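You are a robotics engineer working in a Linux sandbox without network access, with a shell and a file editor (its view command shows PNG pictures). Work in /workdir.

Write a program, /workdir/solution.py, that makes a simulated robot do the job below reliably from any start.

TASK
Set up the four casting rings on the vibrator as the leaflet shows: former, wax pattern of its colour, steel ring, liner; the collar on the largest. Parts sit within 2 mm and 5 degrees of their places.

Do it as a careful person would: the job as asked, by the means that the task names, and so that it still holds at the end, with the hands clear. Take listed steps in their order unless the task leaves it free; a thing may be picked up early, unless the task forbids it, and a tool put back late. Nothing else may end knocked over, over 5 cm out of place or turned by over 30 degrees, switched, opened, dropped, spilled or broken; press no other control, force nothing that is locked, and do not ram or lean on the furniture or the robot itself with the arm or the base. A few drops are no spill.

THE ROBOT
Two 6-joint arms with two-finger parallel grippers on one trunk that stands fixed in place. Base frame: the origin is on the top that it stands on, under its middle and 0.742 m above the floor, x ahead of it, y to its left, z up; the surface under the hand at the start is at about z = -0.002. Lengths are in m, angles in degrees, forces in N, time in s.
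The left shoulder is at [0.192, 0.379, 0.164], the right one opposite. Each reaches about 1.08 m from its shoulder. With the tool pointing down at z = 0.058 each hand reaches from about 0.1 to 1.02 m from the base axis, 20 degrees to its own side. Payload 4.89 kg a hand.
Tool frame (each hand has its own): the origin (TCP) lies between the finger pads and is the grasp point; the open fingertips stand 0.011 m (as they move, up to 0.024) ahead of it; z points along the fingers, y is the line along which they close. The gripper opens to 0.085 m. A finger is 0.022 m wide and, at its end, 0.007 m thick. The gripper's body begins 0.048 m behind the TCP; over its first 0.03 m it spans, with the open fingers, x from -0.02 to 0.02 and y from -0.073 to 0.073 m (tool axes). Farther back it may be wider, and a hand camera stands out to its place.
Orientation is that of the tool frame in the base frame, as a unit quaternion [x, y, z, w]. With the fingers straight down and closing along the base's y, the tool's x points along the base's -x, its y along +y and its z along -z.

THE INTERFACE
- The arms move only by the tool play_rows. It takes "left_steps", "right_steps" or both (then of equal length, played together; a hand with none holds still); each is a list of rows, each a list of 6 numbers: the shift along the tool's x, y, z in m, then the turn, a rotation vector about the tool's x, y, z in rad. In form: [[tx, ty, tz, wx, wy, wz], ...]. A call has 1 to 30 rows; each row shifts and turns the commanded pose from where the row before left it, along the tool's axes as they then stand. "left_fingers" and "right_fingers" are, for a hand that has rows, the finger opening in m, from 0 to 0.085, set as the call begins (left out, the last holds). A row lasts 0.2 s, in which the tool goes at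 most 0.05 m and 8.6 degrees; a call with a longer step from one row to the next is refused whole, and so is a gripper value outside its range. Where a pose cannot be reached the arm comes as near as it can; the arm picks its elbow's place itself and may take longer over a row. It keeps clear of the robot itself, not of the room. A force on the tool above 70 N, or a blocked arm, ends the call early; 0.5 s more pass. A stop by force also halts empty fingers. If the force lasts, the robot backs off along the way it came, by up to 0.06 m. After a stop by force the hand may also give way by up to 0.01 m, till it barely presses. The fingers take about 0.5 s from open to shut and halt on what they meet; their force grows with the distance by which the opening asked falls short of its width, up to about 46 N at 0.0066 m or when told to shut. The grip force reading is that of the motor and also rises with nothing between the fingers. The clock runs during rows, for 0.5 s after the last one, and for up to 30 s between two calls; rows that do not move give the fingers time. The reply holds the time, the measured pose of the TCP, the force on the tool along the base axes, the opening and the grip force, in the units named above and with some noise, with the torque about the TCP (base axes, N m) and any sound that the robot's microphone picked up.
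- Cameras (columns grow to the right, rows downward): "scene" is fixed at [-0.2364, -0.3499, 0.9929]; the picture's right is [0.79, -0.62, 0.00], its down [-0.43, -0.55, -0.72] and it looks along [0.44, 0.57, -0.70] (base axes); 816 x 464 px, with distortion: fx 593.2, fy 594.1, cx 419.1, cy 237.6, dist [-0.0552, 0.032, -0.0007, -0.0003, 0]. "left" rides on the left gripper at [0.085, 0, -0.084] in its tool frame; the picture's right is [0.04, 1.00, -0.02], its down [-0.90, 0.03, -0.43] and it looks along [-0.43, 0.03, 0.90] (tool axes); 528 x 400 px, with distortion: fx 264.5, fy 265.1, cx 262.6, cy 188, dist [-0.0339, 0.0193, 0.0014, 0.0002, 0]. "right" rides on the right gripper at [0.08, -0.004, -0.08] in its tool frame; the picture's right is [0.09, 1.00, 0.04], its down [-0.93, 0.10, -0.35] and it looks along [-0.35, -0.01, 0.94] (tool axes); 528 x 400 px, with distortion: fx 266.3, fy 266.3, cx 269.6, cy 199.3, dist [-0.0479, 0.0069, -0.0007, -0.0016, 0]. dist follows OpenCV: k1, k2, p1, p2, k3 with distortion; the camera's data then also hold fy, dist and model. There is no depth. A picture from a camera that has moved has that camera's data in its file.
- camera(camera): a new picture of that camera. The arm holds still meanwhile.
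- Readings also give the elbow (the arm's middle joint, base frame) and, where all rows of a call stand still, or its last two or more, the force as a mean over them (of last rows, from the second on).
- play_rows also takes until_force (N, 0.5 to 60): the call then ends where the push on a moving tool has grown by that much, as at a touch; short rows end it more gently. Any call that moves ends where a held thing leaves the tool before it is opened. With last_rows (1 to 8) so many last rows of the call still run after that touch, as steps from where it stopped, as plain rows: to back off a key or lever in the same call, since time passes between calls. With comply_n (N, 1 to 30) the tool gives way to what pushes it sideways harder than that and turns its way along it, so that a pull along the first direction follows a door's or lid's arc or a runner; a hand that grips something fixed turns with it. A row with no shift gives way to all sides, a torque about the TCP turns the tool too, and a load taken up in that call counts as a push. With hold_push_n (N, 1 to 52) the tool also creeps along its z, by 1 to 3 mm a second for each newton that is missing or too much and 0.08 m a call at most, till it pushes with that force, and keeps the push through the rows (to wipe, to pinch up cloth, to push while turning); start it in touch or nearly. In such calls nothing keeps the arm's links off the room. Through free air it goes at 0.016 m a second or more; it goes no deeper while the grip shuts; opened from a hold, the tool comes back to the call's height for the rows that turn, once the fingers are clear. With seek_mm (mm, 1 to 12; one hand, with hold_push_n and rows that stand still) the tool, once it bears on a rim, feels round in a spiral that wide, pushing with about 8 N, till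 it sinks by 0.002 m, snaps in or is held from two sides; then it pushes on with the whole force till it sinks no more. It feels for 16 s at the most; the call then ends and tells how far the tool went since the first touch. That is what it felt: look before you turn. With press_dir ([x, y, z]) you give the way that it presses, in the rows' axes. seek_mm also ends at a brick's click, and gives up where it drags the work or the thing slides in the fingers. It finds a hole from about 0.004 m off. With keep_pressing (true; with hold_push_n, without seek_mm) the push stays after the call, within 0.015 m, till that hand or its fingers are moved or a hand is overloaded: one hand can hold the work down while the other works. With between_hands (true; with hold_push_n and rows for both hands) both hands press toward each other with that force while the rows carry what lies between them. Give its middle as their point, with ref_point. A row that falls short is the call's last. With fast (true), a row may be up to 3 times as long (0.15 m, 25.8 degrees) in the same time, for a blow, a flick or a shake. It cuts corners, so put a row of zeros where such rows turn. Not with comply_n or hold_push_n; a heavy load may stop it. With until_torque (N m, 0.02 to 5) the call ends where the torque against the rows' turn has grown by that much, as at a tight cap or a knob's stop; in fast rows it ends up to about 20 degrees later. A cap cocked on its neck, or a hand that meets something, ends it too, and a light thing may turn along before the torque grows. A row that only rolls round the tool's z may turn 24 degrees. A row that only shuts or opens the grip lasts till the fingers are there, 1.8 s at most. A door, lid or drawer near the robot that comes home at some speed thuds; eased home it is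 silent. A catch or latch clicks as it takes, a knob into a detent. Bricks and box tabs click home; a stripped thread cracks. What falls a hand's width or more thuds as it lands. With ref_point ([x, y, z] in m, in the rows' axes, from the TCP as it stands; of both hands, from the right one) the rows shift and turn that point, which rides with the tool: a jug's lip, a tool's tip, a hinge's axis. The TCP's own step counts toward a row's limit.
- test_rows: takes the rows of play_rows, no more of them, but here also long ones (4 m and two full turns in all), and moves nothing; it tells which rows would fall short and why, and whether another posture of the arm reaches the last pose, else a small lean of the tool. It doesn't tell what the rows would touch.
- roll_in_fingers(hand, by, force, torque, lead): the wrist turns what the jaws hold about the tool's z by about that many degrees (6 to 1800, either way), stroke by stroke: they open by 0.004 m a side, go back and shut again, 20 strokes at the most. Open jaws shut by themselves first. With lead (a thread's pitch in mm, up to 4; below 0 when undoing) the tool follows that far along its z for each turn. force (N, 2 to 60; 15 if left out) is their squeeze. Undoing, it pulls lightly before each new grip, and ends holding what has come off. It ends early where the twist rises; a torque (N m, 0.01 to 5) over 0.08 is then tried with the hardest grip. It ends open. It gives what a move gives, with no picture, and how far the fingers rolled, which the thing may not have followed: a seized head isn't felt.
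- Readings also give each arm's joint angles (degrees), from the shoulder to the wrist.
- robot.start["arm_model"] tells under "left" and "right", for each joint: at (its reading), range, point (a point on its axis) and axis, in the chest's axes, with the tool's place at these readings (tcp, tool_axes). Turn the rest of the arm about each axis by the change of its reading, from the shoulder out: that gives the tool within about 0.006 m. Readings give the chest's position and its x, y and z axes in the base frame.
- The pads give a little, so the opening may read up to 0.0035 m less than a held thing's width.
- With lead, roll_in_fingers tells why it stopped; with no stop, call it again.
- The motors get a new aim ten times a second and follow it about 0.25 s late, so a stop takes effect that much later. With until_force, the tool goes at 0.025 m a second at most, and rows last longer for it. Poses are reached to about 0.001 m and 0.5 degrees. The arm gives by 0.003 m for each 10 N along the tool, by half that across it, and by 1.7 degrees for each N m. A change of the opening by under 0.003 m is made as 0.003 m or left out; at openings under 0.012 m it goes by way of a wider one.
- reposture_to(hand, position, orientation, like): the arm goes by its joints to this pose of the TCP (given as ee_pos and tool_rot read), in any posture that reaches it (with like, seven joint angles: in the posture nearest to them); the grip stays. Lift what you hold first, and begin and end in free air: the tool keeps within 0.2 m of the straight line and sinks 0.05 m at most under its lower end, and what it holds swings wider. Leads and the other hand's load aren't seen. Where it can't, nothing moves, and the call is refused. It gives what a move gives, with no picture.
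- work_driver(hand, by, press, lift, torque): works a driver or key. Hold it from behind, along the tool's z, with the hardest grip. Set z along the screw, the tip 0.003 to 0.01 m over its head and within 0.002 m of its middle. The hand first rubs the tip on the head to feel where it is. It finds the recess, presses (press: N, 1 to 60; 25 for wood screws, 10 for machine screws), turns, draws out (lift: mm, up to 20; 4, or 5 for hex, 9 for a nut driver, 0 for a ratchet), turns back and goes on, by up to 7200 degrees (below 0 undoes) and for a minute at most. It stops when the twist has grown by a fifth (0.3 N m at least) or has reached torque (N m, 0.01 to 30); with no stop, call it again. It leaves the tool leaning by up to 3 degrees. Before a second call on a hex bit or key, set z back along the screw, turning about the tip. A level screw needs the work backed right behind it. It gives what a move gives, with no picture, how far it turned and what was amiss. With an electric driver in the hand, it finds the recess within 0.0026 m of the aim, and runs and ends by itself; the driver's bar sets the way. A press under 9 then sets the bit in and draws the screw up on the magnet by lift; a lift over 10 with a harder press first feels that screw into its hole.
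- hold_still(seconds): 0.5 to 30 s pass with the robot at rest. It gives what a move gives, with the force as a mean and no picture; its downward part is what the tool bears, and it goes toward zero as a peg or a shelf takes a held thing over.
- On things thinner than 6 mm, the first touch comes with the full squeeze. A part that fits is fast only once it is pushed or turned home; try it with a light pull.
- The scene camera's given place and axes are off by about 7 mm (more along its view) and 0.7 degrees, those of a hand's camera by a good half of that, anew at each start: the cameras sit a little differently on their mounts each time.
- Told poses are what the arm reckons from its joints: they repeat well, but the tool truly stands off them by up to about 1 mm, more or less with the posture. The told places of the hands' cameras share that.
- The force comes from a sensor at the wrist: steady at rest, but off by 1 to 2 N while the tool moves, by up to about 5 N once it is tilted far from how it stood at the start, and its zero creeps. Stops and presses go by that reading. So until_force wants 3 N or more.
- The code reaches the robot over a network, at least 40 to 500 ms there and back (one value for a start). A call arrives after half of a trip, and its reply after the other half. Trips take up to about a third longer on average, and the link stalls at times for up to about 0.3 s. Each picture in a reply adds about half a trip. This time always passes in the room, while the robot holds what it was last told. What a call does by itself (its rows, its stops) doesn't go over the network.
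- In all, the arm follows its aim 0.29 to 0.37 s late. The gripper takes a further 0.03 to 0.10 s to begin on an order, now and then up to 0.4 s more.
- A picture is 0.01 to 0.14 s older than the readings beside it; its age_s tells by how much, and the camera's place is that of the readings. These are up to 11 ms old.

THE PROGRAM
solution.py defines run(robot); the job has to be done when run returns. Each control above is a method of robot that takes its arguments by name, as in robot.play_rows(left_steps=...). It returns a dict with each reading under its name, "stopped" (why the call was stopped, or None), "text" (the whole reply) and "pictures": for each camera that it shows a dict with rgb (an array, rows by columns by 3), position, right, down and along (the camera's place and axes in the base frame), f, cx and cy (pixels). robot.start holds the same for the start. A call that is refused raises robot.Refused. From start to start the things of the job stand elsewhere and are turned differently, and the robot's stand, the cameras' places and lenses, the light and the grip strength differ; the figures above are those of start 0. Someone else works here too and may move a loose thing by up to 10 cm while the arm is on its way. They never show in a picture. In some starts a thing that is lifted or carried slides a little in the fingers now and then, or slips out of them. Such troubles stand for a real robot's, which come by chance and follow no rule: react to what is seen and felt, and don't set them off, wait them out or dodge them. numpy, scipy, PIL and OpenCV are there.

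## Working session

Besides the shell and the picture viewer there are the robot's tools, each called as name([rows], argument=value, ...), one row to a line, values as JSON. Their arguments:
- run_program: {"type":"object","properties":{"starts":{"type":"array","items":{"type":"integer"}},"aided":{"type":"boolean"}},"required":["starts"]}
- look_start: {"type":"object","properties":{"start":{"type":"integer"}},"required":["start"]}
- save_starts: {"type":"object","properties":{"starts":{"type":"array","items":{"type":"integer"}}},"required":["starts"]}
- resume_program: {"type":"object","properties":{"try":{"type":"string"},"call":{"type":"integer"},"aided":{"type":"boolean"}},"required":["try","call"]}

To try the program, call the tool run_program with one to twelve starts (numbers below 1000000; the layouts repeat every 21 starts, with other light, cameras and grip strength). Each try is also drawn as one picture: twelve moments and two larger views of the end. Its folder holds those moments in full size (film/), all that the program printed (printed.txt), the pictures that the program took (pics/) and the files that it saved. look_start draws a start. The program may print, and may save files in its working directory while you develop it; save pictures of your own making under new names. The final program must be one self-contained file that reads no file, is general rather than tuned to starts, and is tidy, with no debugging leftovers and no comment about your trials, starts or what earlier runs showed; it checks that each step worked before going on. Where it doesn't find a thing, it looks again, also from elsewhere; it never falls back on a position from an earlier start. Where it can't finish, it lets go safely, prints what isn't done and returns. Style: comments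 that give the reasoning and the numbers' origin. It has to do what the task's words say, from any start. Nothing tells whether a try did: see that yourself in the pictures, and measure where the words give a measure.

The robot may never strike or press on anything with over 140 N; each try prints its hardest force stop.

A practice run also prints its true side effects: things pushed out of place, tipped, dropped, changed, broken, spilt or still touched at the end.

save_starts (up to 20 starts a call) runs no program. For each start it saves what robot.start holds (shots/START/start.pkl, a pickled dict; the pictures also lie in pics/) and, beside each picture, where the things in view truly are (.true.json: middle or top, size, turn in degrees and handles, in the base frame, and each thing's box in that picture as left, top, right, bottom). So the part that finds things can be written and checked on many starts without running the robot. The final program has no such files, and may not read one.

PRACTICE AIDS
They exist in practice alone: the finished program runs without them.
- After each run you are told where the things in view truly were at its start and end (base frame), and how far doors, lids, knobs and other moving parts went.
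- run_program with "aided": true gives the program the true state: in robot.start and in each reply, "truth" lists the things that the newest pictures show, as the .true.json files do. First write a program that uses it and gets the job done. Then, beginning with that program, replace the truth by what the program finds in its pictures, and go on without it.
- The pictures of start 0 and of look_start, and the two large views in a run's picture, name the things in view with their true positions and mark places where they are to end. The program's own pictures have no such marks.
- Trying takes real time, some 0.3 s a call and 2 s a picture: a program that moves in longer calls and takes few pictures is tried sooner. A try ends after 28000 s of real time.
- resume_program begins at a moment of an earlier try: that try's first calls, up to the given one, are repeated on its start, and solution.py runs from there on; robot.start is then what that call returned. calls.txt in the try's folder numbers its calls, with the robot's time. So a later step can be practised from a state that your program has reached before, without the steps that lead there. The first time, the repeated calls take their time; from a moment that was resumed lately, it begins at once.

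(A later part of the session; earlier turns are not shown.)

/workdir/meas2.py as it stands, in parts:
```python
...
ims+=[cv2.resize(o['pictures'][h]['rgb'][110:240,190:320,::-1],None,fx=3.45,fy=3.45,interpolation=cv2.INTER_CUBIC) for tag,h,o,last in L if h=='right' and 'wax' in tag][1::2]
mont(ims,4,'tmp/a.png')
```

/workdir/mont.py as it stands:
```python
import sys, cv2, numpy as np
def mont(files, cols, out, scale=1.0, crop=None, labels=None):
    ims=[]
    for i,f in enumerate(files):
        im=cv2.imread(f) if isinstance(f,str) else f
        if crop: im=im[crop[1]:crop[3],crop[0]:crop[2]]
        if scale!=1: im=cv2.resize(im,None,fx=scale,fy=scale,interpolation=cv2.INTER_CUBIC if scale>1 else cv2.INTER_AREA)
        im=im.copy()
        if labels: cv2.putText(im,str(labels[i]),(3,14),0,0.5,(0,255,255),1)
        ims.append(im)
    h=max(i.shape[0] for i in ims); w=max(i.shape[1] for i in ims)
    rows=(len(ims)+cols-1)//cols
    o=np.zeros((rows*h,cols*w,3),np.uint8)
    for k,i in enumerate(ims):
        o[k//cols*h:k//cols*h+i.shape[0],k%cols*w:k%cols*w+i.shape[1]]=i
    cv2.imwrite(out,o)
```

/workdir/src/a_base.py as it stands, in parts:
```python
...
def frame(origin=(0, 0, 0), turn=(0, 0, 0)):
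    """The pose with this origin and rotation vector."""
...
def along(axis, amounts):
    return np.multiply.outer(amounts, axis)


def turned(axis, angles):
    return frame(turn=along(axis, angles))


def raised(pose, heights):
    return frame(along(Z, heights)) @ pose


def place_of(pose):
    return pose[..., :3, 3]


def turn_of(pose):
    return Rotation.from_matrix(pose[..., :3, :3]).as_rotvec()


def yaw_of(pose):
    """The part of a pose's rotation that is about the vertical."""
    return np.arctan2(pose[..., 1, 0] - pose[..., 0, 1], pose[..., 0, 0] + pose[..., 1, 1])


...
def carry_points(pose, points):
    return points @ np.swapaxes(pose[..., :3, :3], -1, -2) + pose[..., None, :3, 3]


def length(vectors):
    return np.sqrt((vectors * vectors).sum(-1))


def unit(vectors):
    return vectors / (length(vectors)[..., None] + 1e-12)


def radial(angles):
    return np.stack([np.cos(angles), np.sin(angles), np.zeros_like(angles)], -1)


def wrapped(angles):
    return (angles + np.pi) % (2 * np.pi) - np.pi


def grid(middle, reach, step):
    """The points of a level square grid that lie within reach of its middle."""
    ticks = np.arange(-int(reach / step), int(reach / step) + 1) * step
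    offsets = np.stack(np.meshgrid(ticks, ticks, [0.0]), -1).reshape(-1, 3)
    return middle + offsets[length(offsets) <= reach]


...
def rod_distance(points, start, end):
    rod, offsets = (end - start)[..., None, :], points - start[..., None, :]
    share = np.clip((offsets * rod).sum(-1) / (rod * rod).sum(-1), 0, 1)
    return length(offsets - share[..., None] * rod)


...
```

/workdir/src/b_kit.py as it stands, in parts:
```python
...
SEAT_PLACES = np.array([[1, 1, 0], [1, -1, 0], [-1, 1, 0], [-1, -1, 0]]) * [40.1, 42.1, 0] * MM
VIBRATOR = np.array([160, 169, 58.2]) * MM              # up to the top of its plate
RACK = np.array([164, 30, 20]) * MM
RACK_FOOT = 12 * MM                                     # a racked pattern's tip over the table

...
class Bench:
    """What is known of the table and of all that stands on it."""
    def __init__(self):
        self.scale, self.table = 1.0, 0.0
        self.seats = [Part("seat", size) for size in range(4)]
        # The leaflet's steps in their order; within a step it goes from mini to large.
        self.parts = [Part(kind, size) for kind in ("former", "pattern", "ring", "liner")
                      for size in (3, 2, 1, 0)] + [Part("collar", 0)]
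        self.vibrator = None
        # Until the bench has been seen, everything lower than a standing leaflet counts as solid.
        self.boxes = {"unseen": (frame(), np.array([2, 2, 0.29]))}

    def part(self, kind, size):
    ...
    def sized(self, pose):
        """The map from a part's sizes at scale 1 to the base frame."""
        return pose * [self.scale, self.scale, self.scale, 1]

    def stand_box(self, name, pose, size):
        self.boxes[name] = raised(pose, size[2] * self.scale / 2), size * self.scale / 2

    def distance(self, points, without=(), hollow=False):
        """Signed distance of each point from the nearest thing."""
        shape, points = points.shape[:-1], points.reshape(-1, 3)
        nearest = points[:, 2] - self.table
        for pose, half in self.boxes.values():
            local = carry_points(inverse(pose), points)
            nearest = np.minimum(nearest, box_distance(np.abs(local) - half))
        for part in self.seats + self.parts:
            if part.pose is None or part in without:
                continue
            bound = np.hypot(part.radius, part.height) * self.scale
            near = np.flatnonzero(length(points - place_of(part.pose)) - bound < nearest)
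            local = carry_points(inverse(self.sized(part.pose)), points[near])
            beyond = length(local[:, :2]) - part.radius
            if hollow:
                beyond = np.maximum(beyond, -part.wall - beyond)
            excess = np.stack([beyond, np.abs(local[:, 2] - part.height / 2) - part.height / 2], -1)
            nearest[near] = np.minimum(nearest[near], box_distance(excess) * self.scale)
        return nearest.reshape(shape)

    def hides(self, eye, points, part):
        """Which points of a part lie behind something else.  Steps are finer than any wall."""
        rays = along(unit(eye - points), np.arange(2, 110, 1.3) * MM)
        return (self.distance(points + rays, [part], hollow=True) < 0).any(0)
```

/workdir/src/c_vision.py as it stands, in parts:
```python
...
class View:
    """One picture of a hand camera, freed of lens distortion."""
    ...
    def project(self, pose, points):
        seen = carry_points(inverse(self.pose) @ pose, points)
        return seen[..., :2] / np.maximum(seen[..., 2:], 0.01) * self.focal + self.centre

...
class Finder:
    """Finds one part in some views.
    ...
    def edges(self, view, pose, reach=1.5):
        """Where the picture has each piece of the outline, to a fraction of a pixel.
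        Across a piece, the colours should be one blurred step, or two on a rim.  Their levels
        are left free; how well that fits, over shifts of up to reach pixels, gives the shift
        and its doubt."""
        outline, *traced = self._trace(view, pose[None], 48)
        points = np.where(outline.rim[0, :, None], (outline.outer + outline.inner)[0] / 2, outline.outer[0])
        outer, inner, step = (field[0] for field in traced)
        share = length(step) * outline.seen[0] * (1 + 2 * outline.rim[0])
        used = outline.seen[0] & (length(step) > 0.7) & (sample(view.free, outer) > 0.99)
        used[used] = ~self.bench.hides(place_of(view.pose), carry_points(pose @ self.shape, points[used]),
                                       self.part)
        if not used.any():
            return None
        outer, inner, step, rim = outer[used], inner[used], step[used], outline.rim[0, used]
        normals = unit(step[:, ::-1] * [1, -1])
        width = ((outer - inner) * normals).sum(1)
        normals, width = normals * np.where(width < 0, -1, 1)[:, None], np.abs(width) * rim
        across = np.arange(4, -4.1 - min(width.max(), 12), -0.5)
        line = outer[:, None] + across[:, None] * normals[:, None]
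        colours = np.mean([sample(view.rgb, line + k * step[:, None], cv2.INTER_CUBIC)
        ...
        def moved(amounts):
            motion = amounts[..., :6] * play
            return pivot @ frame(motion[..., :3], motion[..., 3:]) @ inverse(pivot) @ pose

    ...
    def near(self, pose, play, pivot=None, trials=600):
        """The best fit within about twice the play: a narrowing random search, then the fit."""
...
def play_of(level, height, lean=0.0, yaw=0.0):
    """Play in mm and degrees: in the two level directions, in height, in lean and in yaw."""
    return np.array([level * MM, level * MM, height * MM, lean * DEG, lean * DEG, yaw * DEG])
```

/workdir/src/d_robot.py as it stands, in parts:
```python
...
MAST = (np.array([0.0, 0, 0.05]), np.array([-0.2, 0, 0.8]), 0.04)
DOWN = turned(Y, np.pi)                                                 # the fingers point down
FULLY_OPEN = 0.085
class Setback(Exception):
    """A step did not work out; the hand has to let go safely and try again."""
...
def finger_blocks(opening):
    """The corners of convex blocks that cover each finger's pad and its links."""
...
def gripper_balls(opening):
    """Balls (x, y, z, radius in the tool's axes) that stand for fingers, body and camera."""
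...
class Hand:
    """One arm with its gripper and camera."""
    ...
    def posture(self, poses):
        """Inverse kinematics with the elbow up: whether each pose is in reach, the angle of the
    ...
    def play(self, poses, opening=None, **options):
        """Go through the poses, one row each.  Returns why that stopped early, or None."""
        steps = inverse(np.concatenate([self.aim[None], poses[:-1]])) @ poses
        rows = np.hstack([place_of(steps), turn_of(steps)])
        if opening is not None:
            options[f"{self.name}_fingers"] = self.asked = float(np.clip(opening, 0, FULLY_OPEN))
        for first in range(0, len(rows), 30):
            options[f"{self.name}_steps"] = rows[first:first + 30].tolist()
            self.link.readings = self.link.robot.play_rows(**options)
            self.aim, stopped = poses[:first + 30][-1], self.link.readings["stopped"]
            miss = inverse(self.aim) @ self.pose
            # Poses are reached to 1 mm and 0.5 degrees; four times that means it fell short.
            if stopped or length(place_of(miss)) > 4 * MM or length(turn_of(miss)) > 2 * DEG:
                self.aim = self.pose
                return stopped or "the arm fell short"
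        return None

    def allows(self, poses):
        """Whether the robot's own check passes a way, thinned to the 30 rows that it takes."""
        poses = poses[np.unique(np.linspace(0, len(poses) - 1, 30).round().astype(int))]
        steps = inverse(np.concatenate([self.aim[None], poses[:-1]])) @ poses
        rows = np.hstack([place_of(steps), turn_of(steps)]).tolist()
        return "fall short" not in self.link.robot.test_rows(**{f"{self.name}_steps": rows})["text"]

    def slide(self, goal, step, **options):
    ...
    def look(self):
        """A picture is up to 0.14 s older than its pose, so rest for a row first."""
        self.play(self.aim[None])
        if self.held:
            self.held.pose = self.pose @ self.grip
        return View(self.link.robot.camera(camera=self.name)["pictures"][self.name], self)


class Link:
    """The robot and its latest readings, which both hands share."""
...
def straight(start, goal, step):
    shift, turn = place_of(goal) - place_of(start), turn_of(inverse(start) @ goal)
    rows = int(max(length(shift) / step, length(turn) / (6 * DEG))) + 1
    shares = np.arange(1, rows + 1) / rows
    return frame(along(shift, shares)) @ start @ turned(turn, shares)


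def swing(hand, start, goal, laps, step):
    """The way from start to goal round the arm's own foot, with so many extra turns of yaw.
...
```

```bash
cd /workdir && python - <<'EOF'
import re
def sub(f,a,b):
    s=open(f).read(); assert s.count(a)==1,(f,a,s.count(a)); open(f,'w').write(s.replace(a,b))
sub('src/b_kit.py','RACK = np.array([164, 30, 20]) * MM\n','RACK_PIECE = np.array([44, 30, 20]) * MM                # the rack\'s share of one pattern\n')
sub('src/b_kit.py','''        # Until the bench has been seen, everything lower than a standing leaflet counts as solid.
        self.boxes = {"unseen": (frame(), np.array([2, 2, 0.29]))}
''','''        self.boxes = []                                         # (middle pose, half sizes)
        # Boxes to keep out of.  At first that is everything lower than a standing leaflet.
        self.zones = [(frame(), np.array([2, 2, LEAFLET_HEIGHT]))]
''')
sub('src/b_kit.py','RACK_FOOT =','LEAFLET_HEIGHT, LEAFLET_LEAN = 0.29, 28 * DEG           # it stands behind the kit, leaning back\nRACK_FOOT =')
sub('src/b_kit.py','''    def stand_box(self, name, pose, size):
        self.boxes[name] = raised(pose, size[2] * self.scale / 2), size * self.scale / 2
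''','''    def stand_box(self, pose, size):
        self.boxes.append((raised(pose, size[2] * self.scale / 2), size * self.scale / 2))

    def fence_off_leaflet(self, behind):
        """Keep out of a slab that leans back from so far behind the vibrator's middle."""
        half = np.array([0.15, 1.0, LEAFLET_HEIGHT / 2 / np.cos(LEAFLET_LEAN)])
        self.zones = [(self.vibrator @ frame(behind * X, LEAFLET_LEAN * Y) @ frame(half * (X + Z)), half)]
''')
sub('src/b_kit.py','''    def distance(self, points, without=(), hollow=False):
        """Signed distance of each point from the nearest thing."""''','''    def distance(self, points, without=(), as_seen=False):
        """Signed distance of each point from the nearest thing.  For a hand, tubes are solid and
        the zones count; as seen, neither holds."""''')
sub('src/b_kit.py','for pose, half in self.boxes.values():','for pose, half in self.boxes + ([] if as_seen else self.zones):')
sub('src/b_kit.py','            if hollow:\n','            if as_seen:\n')
sub('src/b_kit.py','[part], hollow=True)','[part], as_seen=True)')
sub('src/c_vision.py','''        used[used] = ~self.bench.hides(place_of(view.pose), carry_points(pose @ self.shape, points[used]),
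                                       self.part)
''','''        if view.hand.calibrated:
            places = carry_points(pose @ self.shape, points[used])
            used[used] = ~self.bench.hides(place_of(view.pose), places, self.part)
''')
sub('src/d_robot.py','''        steps = inverse(np.concatenate([self.aim[None], poses[:-1]])) @ poses
        rows = np.hstack([place_of(steps), turn_of(steps)])
        if opening''','''        rows = self._rows(poses)
        if opening''')
sub('src/d_robot.py','''                return stopped or "the arm fell short"
        return None
''','''                return stopped or "the arm fell short"
        if np.abs(rows).max() > 1e-6:
            # The joints stick by up to 0.5 mm, so that making good a whole miss overshoots.
            self.aim = self.aim @ frame(place_of(miss) / 2, turn_of(miss) / 2)
        return None

    def _rows(self, poses):
        steps = inverse(np.concatenate([self.aim[None], poses[:-1]])) @ poses
        return np.hstack([place_of(steps), turn_of(steps)])
''')
sub('src/d_robot.py','''        poses = poses[np.unique(np.linspace(0, len(poses) - 1, 30).round().astype(int))]
        steps = inverse(np.concatenate([self.aim[None], poses[:-1]])) @ poses
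        rows = np.hstack([place_of(steps), turn_of(steps)]).tolist()
        return "fall short" not in self.link.robot.test_rows(**{f"{self.name}_steps": rows})["text"]''','''        rows = self._rows(poses[np.unique(np.linspace(0, len(poses) - 1, 30).round().astype(int))])
        reply = self.link.robot.test_rows(**{f"{self.name}_steps": rows.tolist()})
        return "fall short" not in reply["text"]''')
EOF
cat > src/e_moves.py <<'EOF'

class Arms:
    """Both hands, and their ways through free air."""

    # Where a resting hand waits, from its shoulder.  The left arm swings back, since only that
    # turns its bulky shoulder away from the parts by its foot.
    RESTS = {"left": ([-0.38, 0.27, 0.2], 160 * DEG), "right": ([0.35, 0.1, 0.2], 0.0)}

    def __init__(self, robot, bench):
        link = Link(robot)
        self.bench, self.hands = bench, [Hand(link, "left"), Hand(link, "right")]

    def other(self, hand):
        return self.hands[1 - self.hands.index(hand)]

    def rest_pose(self, hand):
        offset, yaw = self.RESTS[hand.name]
        return frame(hand.shoulder + offset, yaw * Z) @ DOWN

    def balls(self, opening, part=None, grip=None):
        """The gripper's balls, with points round both ends of the part that it holds."""
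        balls = gripper_balls(opening)
        if part is None:
            return balls
        disc = np.vstack([part.radius * radial(np.arange(10) * np.pi / 5), np.zeros(3)])
        points = carry_points(self.bench.sized(grip), np.vstack([disc, disc + part.height * Z]))
        return np.vstack([balls, np.pad(points, ((0, 0), (0, 1)))])

    def gap(self, poses, balls, without=()):
        """How far the balls stay from the things on the bench, at each pose of the tool."""
        return (self.bench.distance(carry_points(poses, balls[:, :3]), without) - balls[:, 3]).min(-1)

    def freedom(self, hand, poses, other_pose=None):
        """The room that is left before the arm meets the robot or the bench; below 0 where a pose
        is out of reach.  The robot itself keeps about 35 mm between its links."""
        reached, _, rods = hand.posture(poses)
        other = self.other(hand)
        other_pose = self.rest_pose(other) if other_pose is None else other_pose
        other_gripper = (place_of(other_pose), place_of(other_pose @ frame(-0.1 * Z)), 0.1)
        body = rods[:3] + other.posture(other_pose)[2] + [other_gripper, MAST]
        shares = np.linspace(0, 1, 4)
        links = np.stack([a + (b - a) * share for a, b, _ in rods[5:] for share in shares], -2)
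        balls = gripper_balls(FULLY_OPEN)
        balls = balls[balls[:, 3] > 5 * MM]
        points = np.concatenate([links, carry_points(poses, balls[:, :3])], -2)
        radii = np.concatenate([np.full(links.shape[-2], 0.04), balls[:, 3]])
        room = np.min([(rod_distance(points, a, b) - radii - radius).min(-1) for a, b, radius in body], 0)
        room = np.minimum(room - 0.037, self.bench.distance(links).min(-1) - 0.075)
        return np.where(reached, room, -1.0)

    def way(self, hand, start, goal, balls, without=(), step=0.04, other_pose=None):
        """Up, across and down, no higher than is needed to pass 12 mm clear; None if there is
        no way.  It always passes over the tallest loose part, which may have been moved."""
        lowest = [(carry_points(end, balls[:, :3])[:, 2] - balls[:, 3]).min() for end in (start, goal)]
        for level in self.bench.table + 0.07 * self.bench.scale + np.arange(0, 0.3, 0.012):
            up, over = (raised(end, max(level - low, 0)) for end, low in zip((start, goal), lowest))
            for laps in (0, -1, 1):
                across = swing(hand, up, over, laps, 0.015)
                roll = hand.posture(np.concatenate([up[None], across]))[1]
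                if np.abs(np.diff(roll)).max() < np.pi:         # the last joint cannot go right round
                    break
            else:
                continue
            free = self.freedom(hand, np.concatenate([up[None], across]), other_pose).min() > -4 * MM
            if free and self.gap(across, balls, without).min() > 12 * MM:
                # The arm follows late and would cut the corners, so it rests a row in each.
                return np.concatenate([straight(start, up, step), up[None], swing(hand, up, over, laps, step),
                                       over[None], straight(over, goal, step)])
        return None

    def travel(self, hand, goal, opening=None):
        """Take a hand to a pose in free air.  Returns False, without moving it, if it has no way."""
        wide = hand.opening if opening is None else max(opening, hand.opening)
        way = self.way(hand, hand.aim, goal, self.balls(wide, hand.held, hand.grip), [hand.held],
                       0.02 if hand.held else 0.04, self.other(hand).pose)
        if way is None or not hand.allows(way):
            return False
        stopped = hand.play(way, opening)
        if stopped:
            raise Setback(stopped)
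        return True

    def rest(self, hand):
        goal = self.rest_pose(hand)
        if length(place_of(hand.pose) - place_of(goal)) > 0.02 and not self.travel(hand, goal):
            raise Setback(f"the {hand.name} hand has no way to its rest")

    def look_at(self, hand, point, distance, slant=0.0, yaw=None):
        """A view of a point, as nearly as the arm can from that distance and with the line of
        sight slanted that much from upright; None if it cannot get there at all."""
        # A little above the middle of the picture, where the fingers are not in the way.
        sight = hand.camera[:3, :3] @ unit(Z - 0.12 * Y)
        yaws, tilts, farther = (values.ravel() for values in np.meshgrid(
            np.arange(0, 360, 20) * DEG, np.arange(-36, 37, 12) * DEG, [1, 1.2, 1.5]))
        turns = turned(Z, yaws) @ DOWN @ turned(Y, np.arctan2(-sight[0], sight[2]) - slant + tilts)
        poses = frame(point) @ turns @ frame(-place_of(hand.camera) - along(sight, distance * farther))
        off_yaw = (np.abs(wrapped(yaws - yaw_of(hand.pose @ DOWN))) / 2 if yaw is None
                   else np.abs(wrapped(yaws - yaw)) * 2)
        cost = off_yaw + np.abs(tilts) * 5 + farther * 4
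        usable = (self.freedom(hand, poses) > 5 * MM) & (self.gap(poses, self.balls(FULLY_OPEN)) > 25 * MM)
        for pose in poses[usable][np.argsort(cost[usable])[:6]]:
            self.rest(self.other(hand))
            if self.travel(hand, pose, None if hand.held else FULLY_OPEN):
                return hand.look()
        return None

EOF
cat > src/f_survey.py <<'EOF'

# ---------------------------------------------------------------------------------- the survey

class Surveyor:
    """Calibrates the cameras and finds the things on the bench."""

    def __init__(self, arms):
        self.arms, self.bench = arms, arms.bench

    def find_vibrator(self):
        """Look down on the table before each arm in turn.  Returns the hand that saw the seats."""
        for ahead, inward in ((0.3, 0.1), (0.3, 0.3), (0.3, -0.1), (0.5, 0.2), (0.5, 0.0)):
            for hand in self.arms.hands:
                point = hand.shoulder * (X + Y) + [ahead, hand.side * inward, 0]
                view = self.arms.look_at(hand, point, 0.45, 10 * DEG)
                if view and self._find_seats(view, point):
                    return hand
        raise Setback("the vibrator was not found")

    def _find_seats(self, view, point):
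        bench, best = self.bench, (0.0,)
        for bench.scale in np.arange(0.86, 1.15, 0.07):
            poses = frame(grid(point + VIBRATOR[2] * bench.scale * Z, 0.26, 4 * MM))
            found = [Finder(bench, seat, [view]).among(poses, play_of(2, 8), 2)[0] for seat in bench.seats]
            best = max(best, (sum(s.match for s in found), bench.scale, found), key=lambda entry: entry[0])
        if best[0] < 4 * 0.5:
            return False
        _, bench.scale, found = best
        for seat, sighting in zip(bench.seats, found):
            seat.pose = sighting.pose
        if self._fit_vibrator() < 8 * MM:
            bench.fence_off_leaflet(0.12)
            return True
        for seat in bench.seats:
            seat.pose = None
        return False

    def _fit_vibrator(self):
        """Set the vibrator's pose from its seats.  Returns the worst seat's distance from its place."""
        bench = self.bench
        places = np.array([place_of(seat.pose) for seat in bench.seats]) * (X + Y)
        offsets = places - places.mean(0)
        yaw = np.arctan2(np.cross(SEAT_PLACES, offsets)[:, 2].sum(), (SEAT_PLACES * offsets).sum())
        bench.vibrator = frame(places.mean(0) + bench.table * Z, yaw * Z)
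        return length((carry_points(bench.sized(bench.vibrator), SEAT_PLACES) - places)[:, :2]).max()

    def calibrate(self, hand):
        """Look at the seats from all round.  Different yaws show how the camera sits across the
        tool, and different slants how it sits along it."""
        middle = place_of(self.bench.vibrator) + VIBRATOR[2] * Z
        out = middle - hand.shoulder
        bearing, views = np.arctan2(out[1], out[0]), []
        for farther in (0.0, 0.05):
            for yaw, slant, distance in ((-120, 25, 0.2), (-70, -15, 0.22), (0, 5, 0.2),
                                         (60, 35, 0.21), (100, -10, 0.2), (150, 20, 0.24)):
                views.append(self.arms.look_at(hand, middle, distance + farther, slant * DEG,
                                               bearing + yaw * DEG))
            if self._adjust(hand, [view for view in views if view]):
                hand.calibrated = True
                return

    def _adjust(self, hand, views):
        """Bundle adjustment.  The first hand also fixes the kit's scale, the table's height and
        the seats; the second one only how far its own reckoning is off from that."""
        bench, first = self.bench, not self.arms.other(hand).calibrated
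        scale, places = bench.scale, np.array([place_of(seat.pose)[:2] for seat in bench.seats])

        def misses(unknowns):                           # all in mm, mrad or thousandths
            hand.mount = frame(unknowns[:3] * MM, unknowns[3:6] * MM)
            if first:
                bench.scale, bench.table = scale + unknowns[6] * MM, unknowns[7] * MM
                for seat, place in zip(bench.seats, places + unknowns[8:].reshape(4, 2) * MM):
                    seat.pose = frame([*place, bench.table + VIBRATOR[2] * bench.scale])
            else:
                hand.offset = frame(unknowns[6:] * MM)
            return np.concatenate([unknowns / 20] + [
                ((view.project(bench.sized(seat.pose), e.points) - e.pixels) * e.normals).sum(1) / e.doubt
                for view, seat, e in found])

        unknowns = np.zeros(16 if first else 9)
        for play, trials in ((play_of(7, 9), 2000), (play_of(1, 1), 100), (play_of(0.3, 0.3), 20)):
            found = []
            for view, seat in itertools.product(views, bench.seats):
                finder = Finder(bench, seat, [view])
                sighting = finder.near(seat.pose, play, trials=trials)
                if sighting.match > 0.5:
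                    found.append((view, seat, finder.edges(view, sighting.pose)))
            if len(found) < 12:
                return False
            unknowns = least_squares(misses, unknowns, loss="soft_l1").x
            misses(unknowns)
        self._fit_vibrator()
        return True

    def find_parts(self):
        """Look round the vibrator, then farther out and with the other hand, till all are found."""
        bench = self.bench
        for (reach, count), hand in itertools.product(((0.16, 7), (0.27, 9)), self.arms.hands):
            missing = [part for part in bench.parts if part.pose is None]
            if missing and hand.calibrated:
                points = carry_points(bench.vibrator, reach * radial(np.arange(count) * 2 * np.pi / count))
                views = [self.arms.look_at(hand, point, 0.29) for point in points]
                self.find_standing(missing, [view for view in views if view], place_of(bench.vibrator),
                                   reach + 0.18)

    def find_standing(self, parts, views, middle, reach):
        """Find parts that stand upright on the table or in the rack.  Tubes of neighbouring sizes
        look much alike, so the best matches choose first and no two share a place."""
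        bench = self.bench
        for racked in (False, True):
            spots = grid(middle, reach, 3 * MM) + racked * RACK_FOOT * bench.scale * Z
            spots = spots[bench.distance(spots + 12 * MM * Z, as_seen=True) > 0]
            poses = frame(spots, yaw_of(bench.vibrator) * Z)
            play = play_of(1.5, 0.5, 0, 20 * racked)
            offers = [(sighting, part) for part in parts if (part.kind == "pattern") == racked
                      for sighting in Finder(bench, part, views).among(poses, play, 3)]
            for sighting, part in sorted(offers, key=lambda offer: -offer[0].match):
                if part.pose is None and sighting.match > 0.35 and bench.has_room(part, sighting.pose):
                    part.pose = sighting.pose

EOF
python - <<'EOF'
def sub(f,a,b):
    s=open(f).read(); assert s.count(a)==1,(f,a,s.count(a)); open(f,'w').write(s.replace(a,b))
sub('/workdir/src/b_kit.py','    def hides(','''    def middle(self, part, pose):
        return place_of(pose) + pose[..., :3, 2] * part.height * self.scale / 2

    def has_room(self, part, pose):
        """Whether a part could be there without sharing the place of another loose one."""
        return all(length(self.middle(part, pose) - self.middle(other, other.pose))
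                   > 0.8 * (part.radius + other.radius) * self.scale
                   for other in self.parts if other is not part and other.pose is not None and not other.placed)

    def hides(''')
EOF
cat > src/z_run.py <<'EOF'

def run(robot):
    bench = Bench()
    arms = Arms(robot, bench)
    sv = Surveyor(arms)
    hand = sv.find_vibrator()
    sv.calibrate(hand)
    print('cal', place_of(hand.mount)*1000, turn_of(hand.mount)*1000, bench.scale, bench.table, place_of(bench.vibrator), yaw_of(bench.vibrator)/DEG)
    bench.stand_box(bench.vibrator, VIBRATOR)
    sv.find_parts()
    o = arms.other(hand)
    sv.calibrate(o)
    print('cal', o.calibrated, place_of(o.mount)*1000, turn_of(o.mount)*1000, place_of(o.offset)*1000)
    DEV['bench'] = bench; DEV['hands'] = {h.name: (h.mount, h.offset) for h in arms.hands}
    for p in bench.parts: print(p.name, None if p.pose is None else (place_of(p.pose)*1000).round(1))
    arms.rest(o)
EOF
cat > devwrap.py <<'EOF'


# ======================= development wrapper (not part of the final program) =======================
import pickle as _pk, sys as _sys, time as _time, traceback as _tb
np.set_printoptions(precision=2, suppress=True, linewidth=200)
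DEV = {'calls': [], 'truth': {}, 'views': 0}
class _Rec:
    def __init__(s, r): s.r = r; s.start = r.start; s.Refused = r.Refused; s.note(r.start)
    def note(s, o):
        for t in o.get('truth') or []: DEV['truth'][t['name']] = dict(t, call=len(DEV['calls']))
    def __getattr__(s, n):
        def f(**kw):
            try: o = getattr(s.r, n)(**kw)
            except s.Refused as e:
                DEV['calls'].append((n, kw, str(e))); print('REFUSED', n, e); raise
            DEV['calls'].append((n, kw, o)); s.note(o)
            if n == 'camera': DEV['views'] += 1
            if n == 'test_rows' and 'fall short' in o['text']: print('  test_rows:', o['text'][:200].replace('\n', ' '))
            return o
        return f
_run = run
def run(robot):
    live = not hasattr(robot, 'replay')
    out = _sys.stdout
    if live: _sys.stdout = open('out.txt', 'w', buffering=1)
    t0 = _time.time(); c0 = _time.process_time()
    try: _run(_Rec(robot))
    except Exception: _tb.print_exc(file=_sys.stdout); print('CRASH', file=out)
    finally:
        print('real', round(_time.time() - t0), 'cpu', round(_time.process_time() - c0), 'calls', len(DEV['calls']), 'views', DEV['views'])
        if live:
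            b = DEV.pop('bench', None)
            if b: DEV['bench'] = dict(scale=b.scale, table=b.table, vibrator=b.vibrator, poses={p.name: p.pose for p in b.parts + b.seats})
            _pk.dump(dict(DEV, start=robot.start), open('log.pkl', 'wb')); _sys.stdout = out
EOF
cat > build.sh <<'EOF'
#!/bin/bash
# build.sh [dev]
cd /workdir; cat src/[a-z]_*.py > prog.py
if [ "$1" = dev ]; then cat prog.py devwrap.py devhooks.py > solution.py; else cp prog.py solution.py; fi
cat prog.py devwrap.py devhooks.py > progdev.py
python -m py_compile solution.py
EOF
cat > ed.py <<'EOF'
def sub(f,a,b):
    import glob
    f=f if '.' in f else glob.glob(f'/workdir/src/{f}_*.py')[0]
    s=open(f).read(); assert s.count(a)==1,(f,a[:80],s.count(a)); open(f,'w').write(s.replace(a,b))
EOF
touch devhooks.py; chmod +x build.sh; bash build.sh dev
cat > t1.py <<'EOF'
from progdev import *
import pickle,time,sys
class FH:
    def __init__(s): s.offset=np.eye(4); s.mount=np.eye(4); s.calibrated=False; s.opening=.085
for st in map(int,sys.argv[1:]):
    L=pickle.load(open(f'runs/005_start{st}/log.pkl','rb')); T,_=pickle.load(open(f'runs/005_start{st}/tests.pkl','rb'))
    h=FH(); V=[]
    for tag,hn,o,last in L[:14]:
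        h.pose=frame(last['left_ee_pos'],Rotation.from_quat(last['left_tool_rot']).as_rotvec()); V.append(View(o['pictures'][hn],h))
    b=Bench()
    class A: bench=b; other=staticmethod(lambda x:FH())
    sv=Surveyor(A); t=time.time()
    print(sv._find_seats(V[2],np.array([.36,.32,0])),b.scale,time.time()-t)
    print(sv._adjust(h,V[6:14]),place_of(h.mount)*1000,turn_of(h.mount)*1000,b.scale,b.table,time.time()-t)
    h.calibrated=True; b.stand_box(b.vibrator,VIBRATOR)
    am=Finder.among
    def among(s,*a):
        r=am(s,*a); print(s.part.name,[(tuple((place_of(x.pose)*1000).round(1).tolist()),round(x.match,2)) for x in r]); return r
    Finder.among=among
    sv.find_standing(b.parts,V[:6],place_of(b.vibrator),.34); print(time.time()-t); Finder.among=am
EOF
python t1.py 8
```

```text
True 0.9999999999999999 1.6407227516174316
True [ 1.11 -0.41  1.42] [ 5.16  2.38 -1.36] 1.0531764546310678 -0.006624486191231001 4.50531792640686
mini yellow former [((337.4, 463.5, -5.4), 0.69), ((337.7, 467.1, -6.3), 0.33), ((333.0, 465.4, -6.2), 0.26)]
small green former [((482.5, 407.8, -5.7), 0.65), ((485.0, 410.4, -6.7), 0.3), ((491.1, 403.8, -6.2), 0.14)]
medium blue former [((201.8, 494.3, -5.7), 0.63), ((191.2, 498.0, -6.9), 0.24), ((193.9, 491.9, -6.2), 0.22)]
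large red former [((407.6, 464.8, -5.6), 0.64), ((410.7, 464.2, -6.5), 0.33), ((412.8, 470.5, -6.4), 0.17)]
mini steel ring [((357.0, 194.6, -6.2), 0.77), ((458.2, 128.1, -6.1), 0.42), ((335.8, 131.4, -6.9), 0.3)]
small steel ring [((178.1, 226.9, -6.6), 0.67), ((339.1, 131.6, -6.2), 0.45), ((461.3, 129.5, -7.2), 0.31)]
medium steel ring [((200.1, 293.8, -5.6), 0.74), ((273.6, 206.9, -6.3), 0.39), ((342.2, 129.4, -7.3), 0.32)]
large steel ring [((448.7, 194.5, -6.2), 0.78), ((274.3, 210.6, -7.6), 0.33), ((196.3, 294.2, -6.8), 0.32)]
mini white liner [((456.2, 126.3, -5.8), 0.35), ((555.9, 335.8, -6.6), 0.25), ((562.3, 283.5, -6.8), 0.2)]
small white liner [((459.3, 127.5, -6.2), 0.8), ((336.9, 132.8, -5.6), 0.3), ((551.7, 331.9, -6.5), 0.17)]
medium white liner [((339.8, 130.7, -5.7), 0.79), ((556.5, 344.1, -6.7), 0.22), ((652.2, 341.9, -6.8), 0.11)]
large white liner [((274.2, 208.1, -5.8), 0.72), ((335.7, 130.8, -6.9), 0.2), ((650.1, 338.6, -6.5), 0.15)]
large orange collar [((490.9, 517.7, -5.5), 0.88), ((489.7, 514.4, -6.1), 0.35), ((487.8, 517.9, -5.9), 0.33)]
mini yellow pattern [((371.0, 534.7, 6.7), 0.81), ((349.5, 463.8, 5.9), 0.38), ((338.2, 463.3, 6.2), 0.36)]
small green pattern [((287.6, 544.1, 6.2), 0.79), ((476.4, 411.6, 6.0), 0.4), ((476.6, 397.9, 5.7), 0.36)]
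medium blue pattern [((413.2, 529.8, 6.9), 0.86), ((212.3, 492.5, 6.2), 0.48), ((220.1, 486.2, 6.2), 0.37)]
large red pattern [((329.1, 539.1, 7.0), 0.78), ((408.8, 448.6, 6.7), 0.29), ((403.6, 464.7, 6.8), 0.28)]
20.104896545410156
```

```bash
cd /workdir && python - <<'EOF'
from ed import sub
sub('f','''        """Look at the seats from all round.  Different yaws show how the camera sits across the
        tool, and different slants how it sits along it."""''','''        """Look at the seats from all round.  Different yaws show how the camera sits across the
        tool, different slants how it sits along it, and looking past them how it is turned."""''')
sub('f','''            for yaw, slant, distance in ((-120, 25, 0.2), (-70, -15, 0.22), (0, 5, 0.2),
                                         (60, 35, 0.21), (100, -10, 0.2), (150, 20, 0.24)):
                views.append(self.arms.look_at(hand, middle, distance + farther, slant * DEG,
                                               bearing + yaw * DEG))
''','''            for yaw, slant, distance, aside in ((-120, 20, 0.16, 0), (-80, -15, 0.23, 0.07),
                                                (-60, 40, 0.2, 0), (0, 5, 0.22, -0.08), (60, 35, 0.23, 0.06),
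                                                (100, -10, 0.18, 0), (140, 20, 0.16, 0)):
                yaw = bearing + yaw * DEG
                point = middle + aside * radial(yaw + np.pi / 2)
                views.append(self.arms.look_at(hand, point, distance + farther, slant * DEG, yaw))
''')
sub('f','sighting.match > 0.35 and','sighting.match > 0.52 and')
EOF
bash build.sh dev
```

```text
(no output)
```

run_program(starts=[0,8], aided=true)

```text
start 0: the program ran to its end; ended at 215 s after 131 calls; force stops 0; side effects: none; picture: runs/011_start0/film.png
truly, at the start (base frame, m): red rubber former middle [0.433, 0.449, 0.008], turned -98.0 degrees; red wax pattern middle [0.357, 0.525, 0.027], turned -98.0 degrees; large casting ring middle [0.489, 0.262, 0.027], turned -115.0 degrees; large ring liner middle [0.311, 0.117, 0.025], turned -119.0 degrees; blue rubber former middle [0.23, 0.426, 0.008], turned -124.0 degrees; blue wax pattern middle [0.441, 0.511, 0.027], turned -98.0 degrees; medium casting ring middle [0.312, 0.194, 0.025], turned -95.0 degrees; medium ring liner middle [0.413, 0.177, 0.023], turned -97.0 degrees; green rubber former middle [0.516, 0.416, 0.008], turned -84.0 degrees; green wax pattern middle [0.315, 0.531, 0.027], turned -98.0 degrees; small casting ring middle [0.192, 0.287, 0.023], turned -70.0 degrees; small ring liner middle [0.449, 0.084, 0.022], turned -135.0 degrees; yellow rubber former middle [0.348, 0.469, 0.008], turned -102.0 degrees; yellow wax pattern middle [0.399, 0.519, 0.027], turned -98.0 degrees; mini casting ring middle [0.48, 0.173, 0.022], turned -80.0 degrees; mini ring liner middle [0.212, 0.177, 0.02], turned -122.0 degrees
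truly, at the end (base frame, m): red rubber former middle [0.433, 0.449, 0.008], turned -98.0 degrees; red wax pattern middle [0.357, 0.525, 0.027], turned -98.0 degrees; large casting ring middle [0.489, 0.262, 0.027], turned -115.0 degrees; large ring liner middle [0.311, 0.117, 0.025], turned -119.0 degrees; blue rubber former middle [0.23, 0.426, 0.008], turned -124.0 degrees; blue wax pattern middle [0.441, 0.511, 0.027], turned -98.0 degrees; medium casting ring middle [0.312, 0.194, 0.025], turned -95.0 degrees; medium ring liner middle [0.413, 0.177, 0.023], turned -97.0 degrees; green rubber former middle [0.516, 0.416, 0.008], turned -84.0 degrees; green wax pattern middle [0.315, 0.531, 0.027], turned -98.0 degrees; small casting ring middle [0.192, 0.287, 0.023], turned -70.0 degrees; small ring liner middle [0.449, 0.084, 0.022], turned -135.0 degrees; yellow rubber former middle [0.348, 0.469, 0.008], turned -102.0 degrees; yellow wax pattern middle [0.399, 0.519, 0.027], turned -98.0 degrees; mini casting ring middle [0.48, 0.173, 0.022], turned -80.0 degrees; mini ring liner middle [0.212, 0.177, 0.02], turned -122.0 degrees
cal [2.26 2.77 4.79] [-0.89 -2.16  4.35] 1.0570068987528036 -0.0015109160066822276 [ 0.36  0.32 -0.  ] -7.918525706242585
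cal True [-0.64  0.87 -8.12] [-8.74  1.33 -7.15] [-0.21  0.58  1.24]
mini yellow former [348.  469.4  -1.6]
small green former [516.5 415.8  -2. ]
medium blue former [230.  426.7  -1.7]
large red former [433.4 448.8  -2. ]
mini yellow pattern [399.  519.4  11.5]
small green pattern None
medium blue pattern [440.9 513.4  11.3]
large red pattern [356.8 524.9  11.3]
mini steel ring [479.8 172.9  -2.4]
small steel ring [191.7 287.4  -1.8]
medium steel ring [311.9 194.6  -2.1]
large steel ring [489.4 262.1  -1.9]
mini white liner [212.5 176.8  -2. ]
small white liner [448.8  84.3  -1.4]
medium white liner [412.9 177.3  -1.9]
large white liner [311.3 117.6  -2.1]
large orange collar [506.  499.3  -1.9]
real 158 cpu 34 calls 131 views 31

start 8: the program ran to its end; ended at 230 s after 132 calls; force stops 0; side effects: none; picture: runs/011_start8/film.png
truly, at the start (base frame, m): red rubber former middle [0.408, 0.465, 0.004], turned -97.0 degrees; red wax pattern middle [0.33, 0.539, 0.023], turned -97.0 degrees; large casting ring middle [0.449, 0.194, 0.023], turned -97.0 degrees; large ring liner middle [0.275, 0.208, 0.021], turned -96.0 degrees; blue wax pattern middle [0.414, 0.528, 0.023], turned -97.0 degrees; medium casting ring middle [0.2, 0.294, 0.021], turned -82.0 degrees; medium ring liner middle [0.34, 0.131, 0.019], turned -120.0 degrees; green rubber former middle [0.483, 0.407, 0.004], turned -85.0 degrees; small casting ring middle [0.179, 0.227, 0.019], turned -105.0 degrees; small ring liner middle [0.459, 0.127, 0.018], turned -96.0 degrees; yellow rubber former middle [0.338, 0.464, 0.004], turned -102.0 degrees; yellow wax pattern middle [0.372, 0.534, 0.023], turned -97.0 degrees; mini casting ring middle [0.357, 0.195,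 0.018], turned -123.0 degrees; mini ring liner middle [0.161, 0.14, 0.016], turned -128.0 degrees; orange overflow collar middle [0.492, 0.517, 0.006], turned 172.0 degrees; gold crown middle [0.356, 0.051, -0.002], turned -97.0 degrees
truly, at the end (base frame, m): red rubber former middle [0.408, 0.465, 0.004], turned -97.0 degrees; red wax pattern middle [0.33, 0.539, 0.023], turned -97.0 degrees; large casting ring middle [0.449, 0.194, 0.023], turned -97.0 degrees; large ring liner middle [0.275, 0.208, 0.021], turned -96.0 degrees; blue rubber former middle [0.202, 0.495, 0.004], turned -82.0 degrees; blue wax pattern middle [0.414, 0.528, 0.023], turned -97.0 degrees; medium casting ring middle [0.2, 0.294, 0.021], turned -82.0 degrees; medium ring liner middle [0.34, 0.131, 0.019], turned -120.0 degrees; green rubber former middle [0.483, 0.407, 0.004], turned -85.0 degrees; green wax pattern middle [0.289, 0.544, 0.023], turned -97.0 degrees; small casting ring middle [0.179, 0.227, 0.019], turned -105.0 degrees; small ring liner middle [0.459, 0.127, 0.018], turned -96.0 degrees; yellow rubber former middle [0.338, 0.464, 0.004], turned -102.0 degrees; yellow wax pattern middle [0.372, 0.534, 0.023], turned -97.0 degrees; mini casting ring middle [0.357, 0.195, 0.018], turned -123.0 degrees; mini ring liner middle [0.161, 0.14, 0.016], turned -128.0 degrees
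cal [ 1.43 -0.48  2.11] [ 4.31 -0.5   2.96] 1.0469335524819379 -0.0056060943061855195 [ 0.34  0.34 -0.01] -6.601626535503519
cal True [-0.94 -3.37 -0.15] [-7.76 -0.59 -0.83] [-1.19  0.07 -0.22]
mini yellow former [338.4 463.6  -5.9]
small green former None
medium blue former [202.7 494.5  -5.9]
large red former [408.7 464.6  -5.8]
mini yellow pattern [372.3 534.2   7.5]
small green pattern None
medium blue pattern [414.2 529.2   7.1]
large red pattern [330.6 538.8   6.7]
mini steel ring [357.  194.6  -6.1]
small steel ring [179.1 226.8  -6. ]
medium steel ring [200.5 293.9  -6.3]
large steel ring [448.8 194.1  -6.2]
mini white liner [161.1 140.1  -6. ]
small white liner [458.9 126.9  -6.3]
medium white liner [339.8 130.7  -5.6]
large white liner [274.6 207.8  -5.9]
large orange collar [491.8 517.1  -5.7]
real 167 cpu 34 calls 132 views 31
```

```bash
cd /workdir; cat runs/011_*/out.txt
```

```text
cat: 'runs/011_*/out.txt': No such file or directory
```

```bash
cd /workdir && python - <<'EOF'
from ed import sub
sub('devwrap.py',"not hasattr(robot, 'replay')","type(robot).__name__ != 'Replay'")
from mont import *
import glob
F=sorted(glob.glob('runs/011_start8/pics/*left.png')); print(len(F))
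mont(F[1:17],4,'tmp/a.png',scale=.62,labels=range(1,17))
EOF
```

```text
25
```

View /workdir/tmp/a.png

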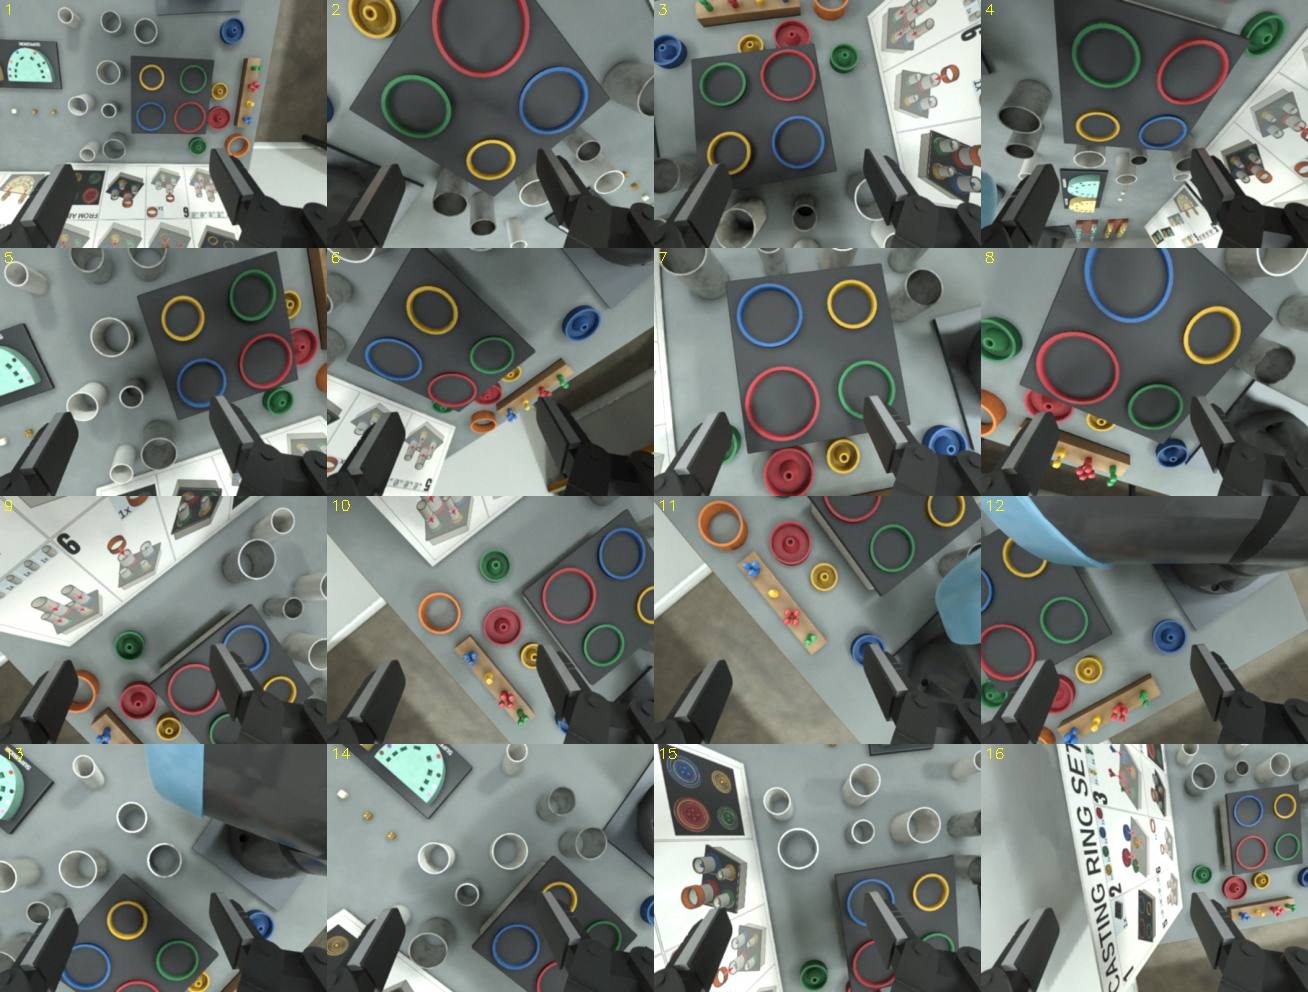

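```bash
cd /workdir && python - <<'EOF'
from ed import sub
sub('c','''        for block in finger_blocks(hand.opening):
            corners = self.project(hand.pose, block).round().astype(np.int32)
            cv2.fillConvexPoly(self.free, cv2.convexHull(corners), 0)
''','''        for block in hand.blocks():
            if carry_points(inverse(self.pose), block)[:, 2].max() > 0.03:
                corners = self.project(np.eye(4), block).round().astype(np.int32)
                cv2.fillConvexPoly(self.free, cv2.convexHull(corners), 0)
''')
sub('d','''    def play(self, poses''','''    def blocks(self):
        """The corners of convex blocks round what the camera may see of its own arm."""
        blocks = [carry_points(self.pose, block) for block in finger_blocks(self.opening)]
        ball = unit(np.array(list(itertools.product((-1, 0, 1), repeat=3))))
        for start, end, radius in self.posture(self.pose)[2][1:3]:
            middles = np.linspace(start, end, 6)[:, None]
            blocks += [(middles[k:k + 2] + 1.1 * radius * ball).reshape(-1, 3) for k in range(5)]
        return blocks

    def play(self, poses''')
sub('f','((0.16, 7), (0.27, 9))','((0.16, 7),)')
EOF
bash build.sh dev
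```

```text
(no output)
```

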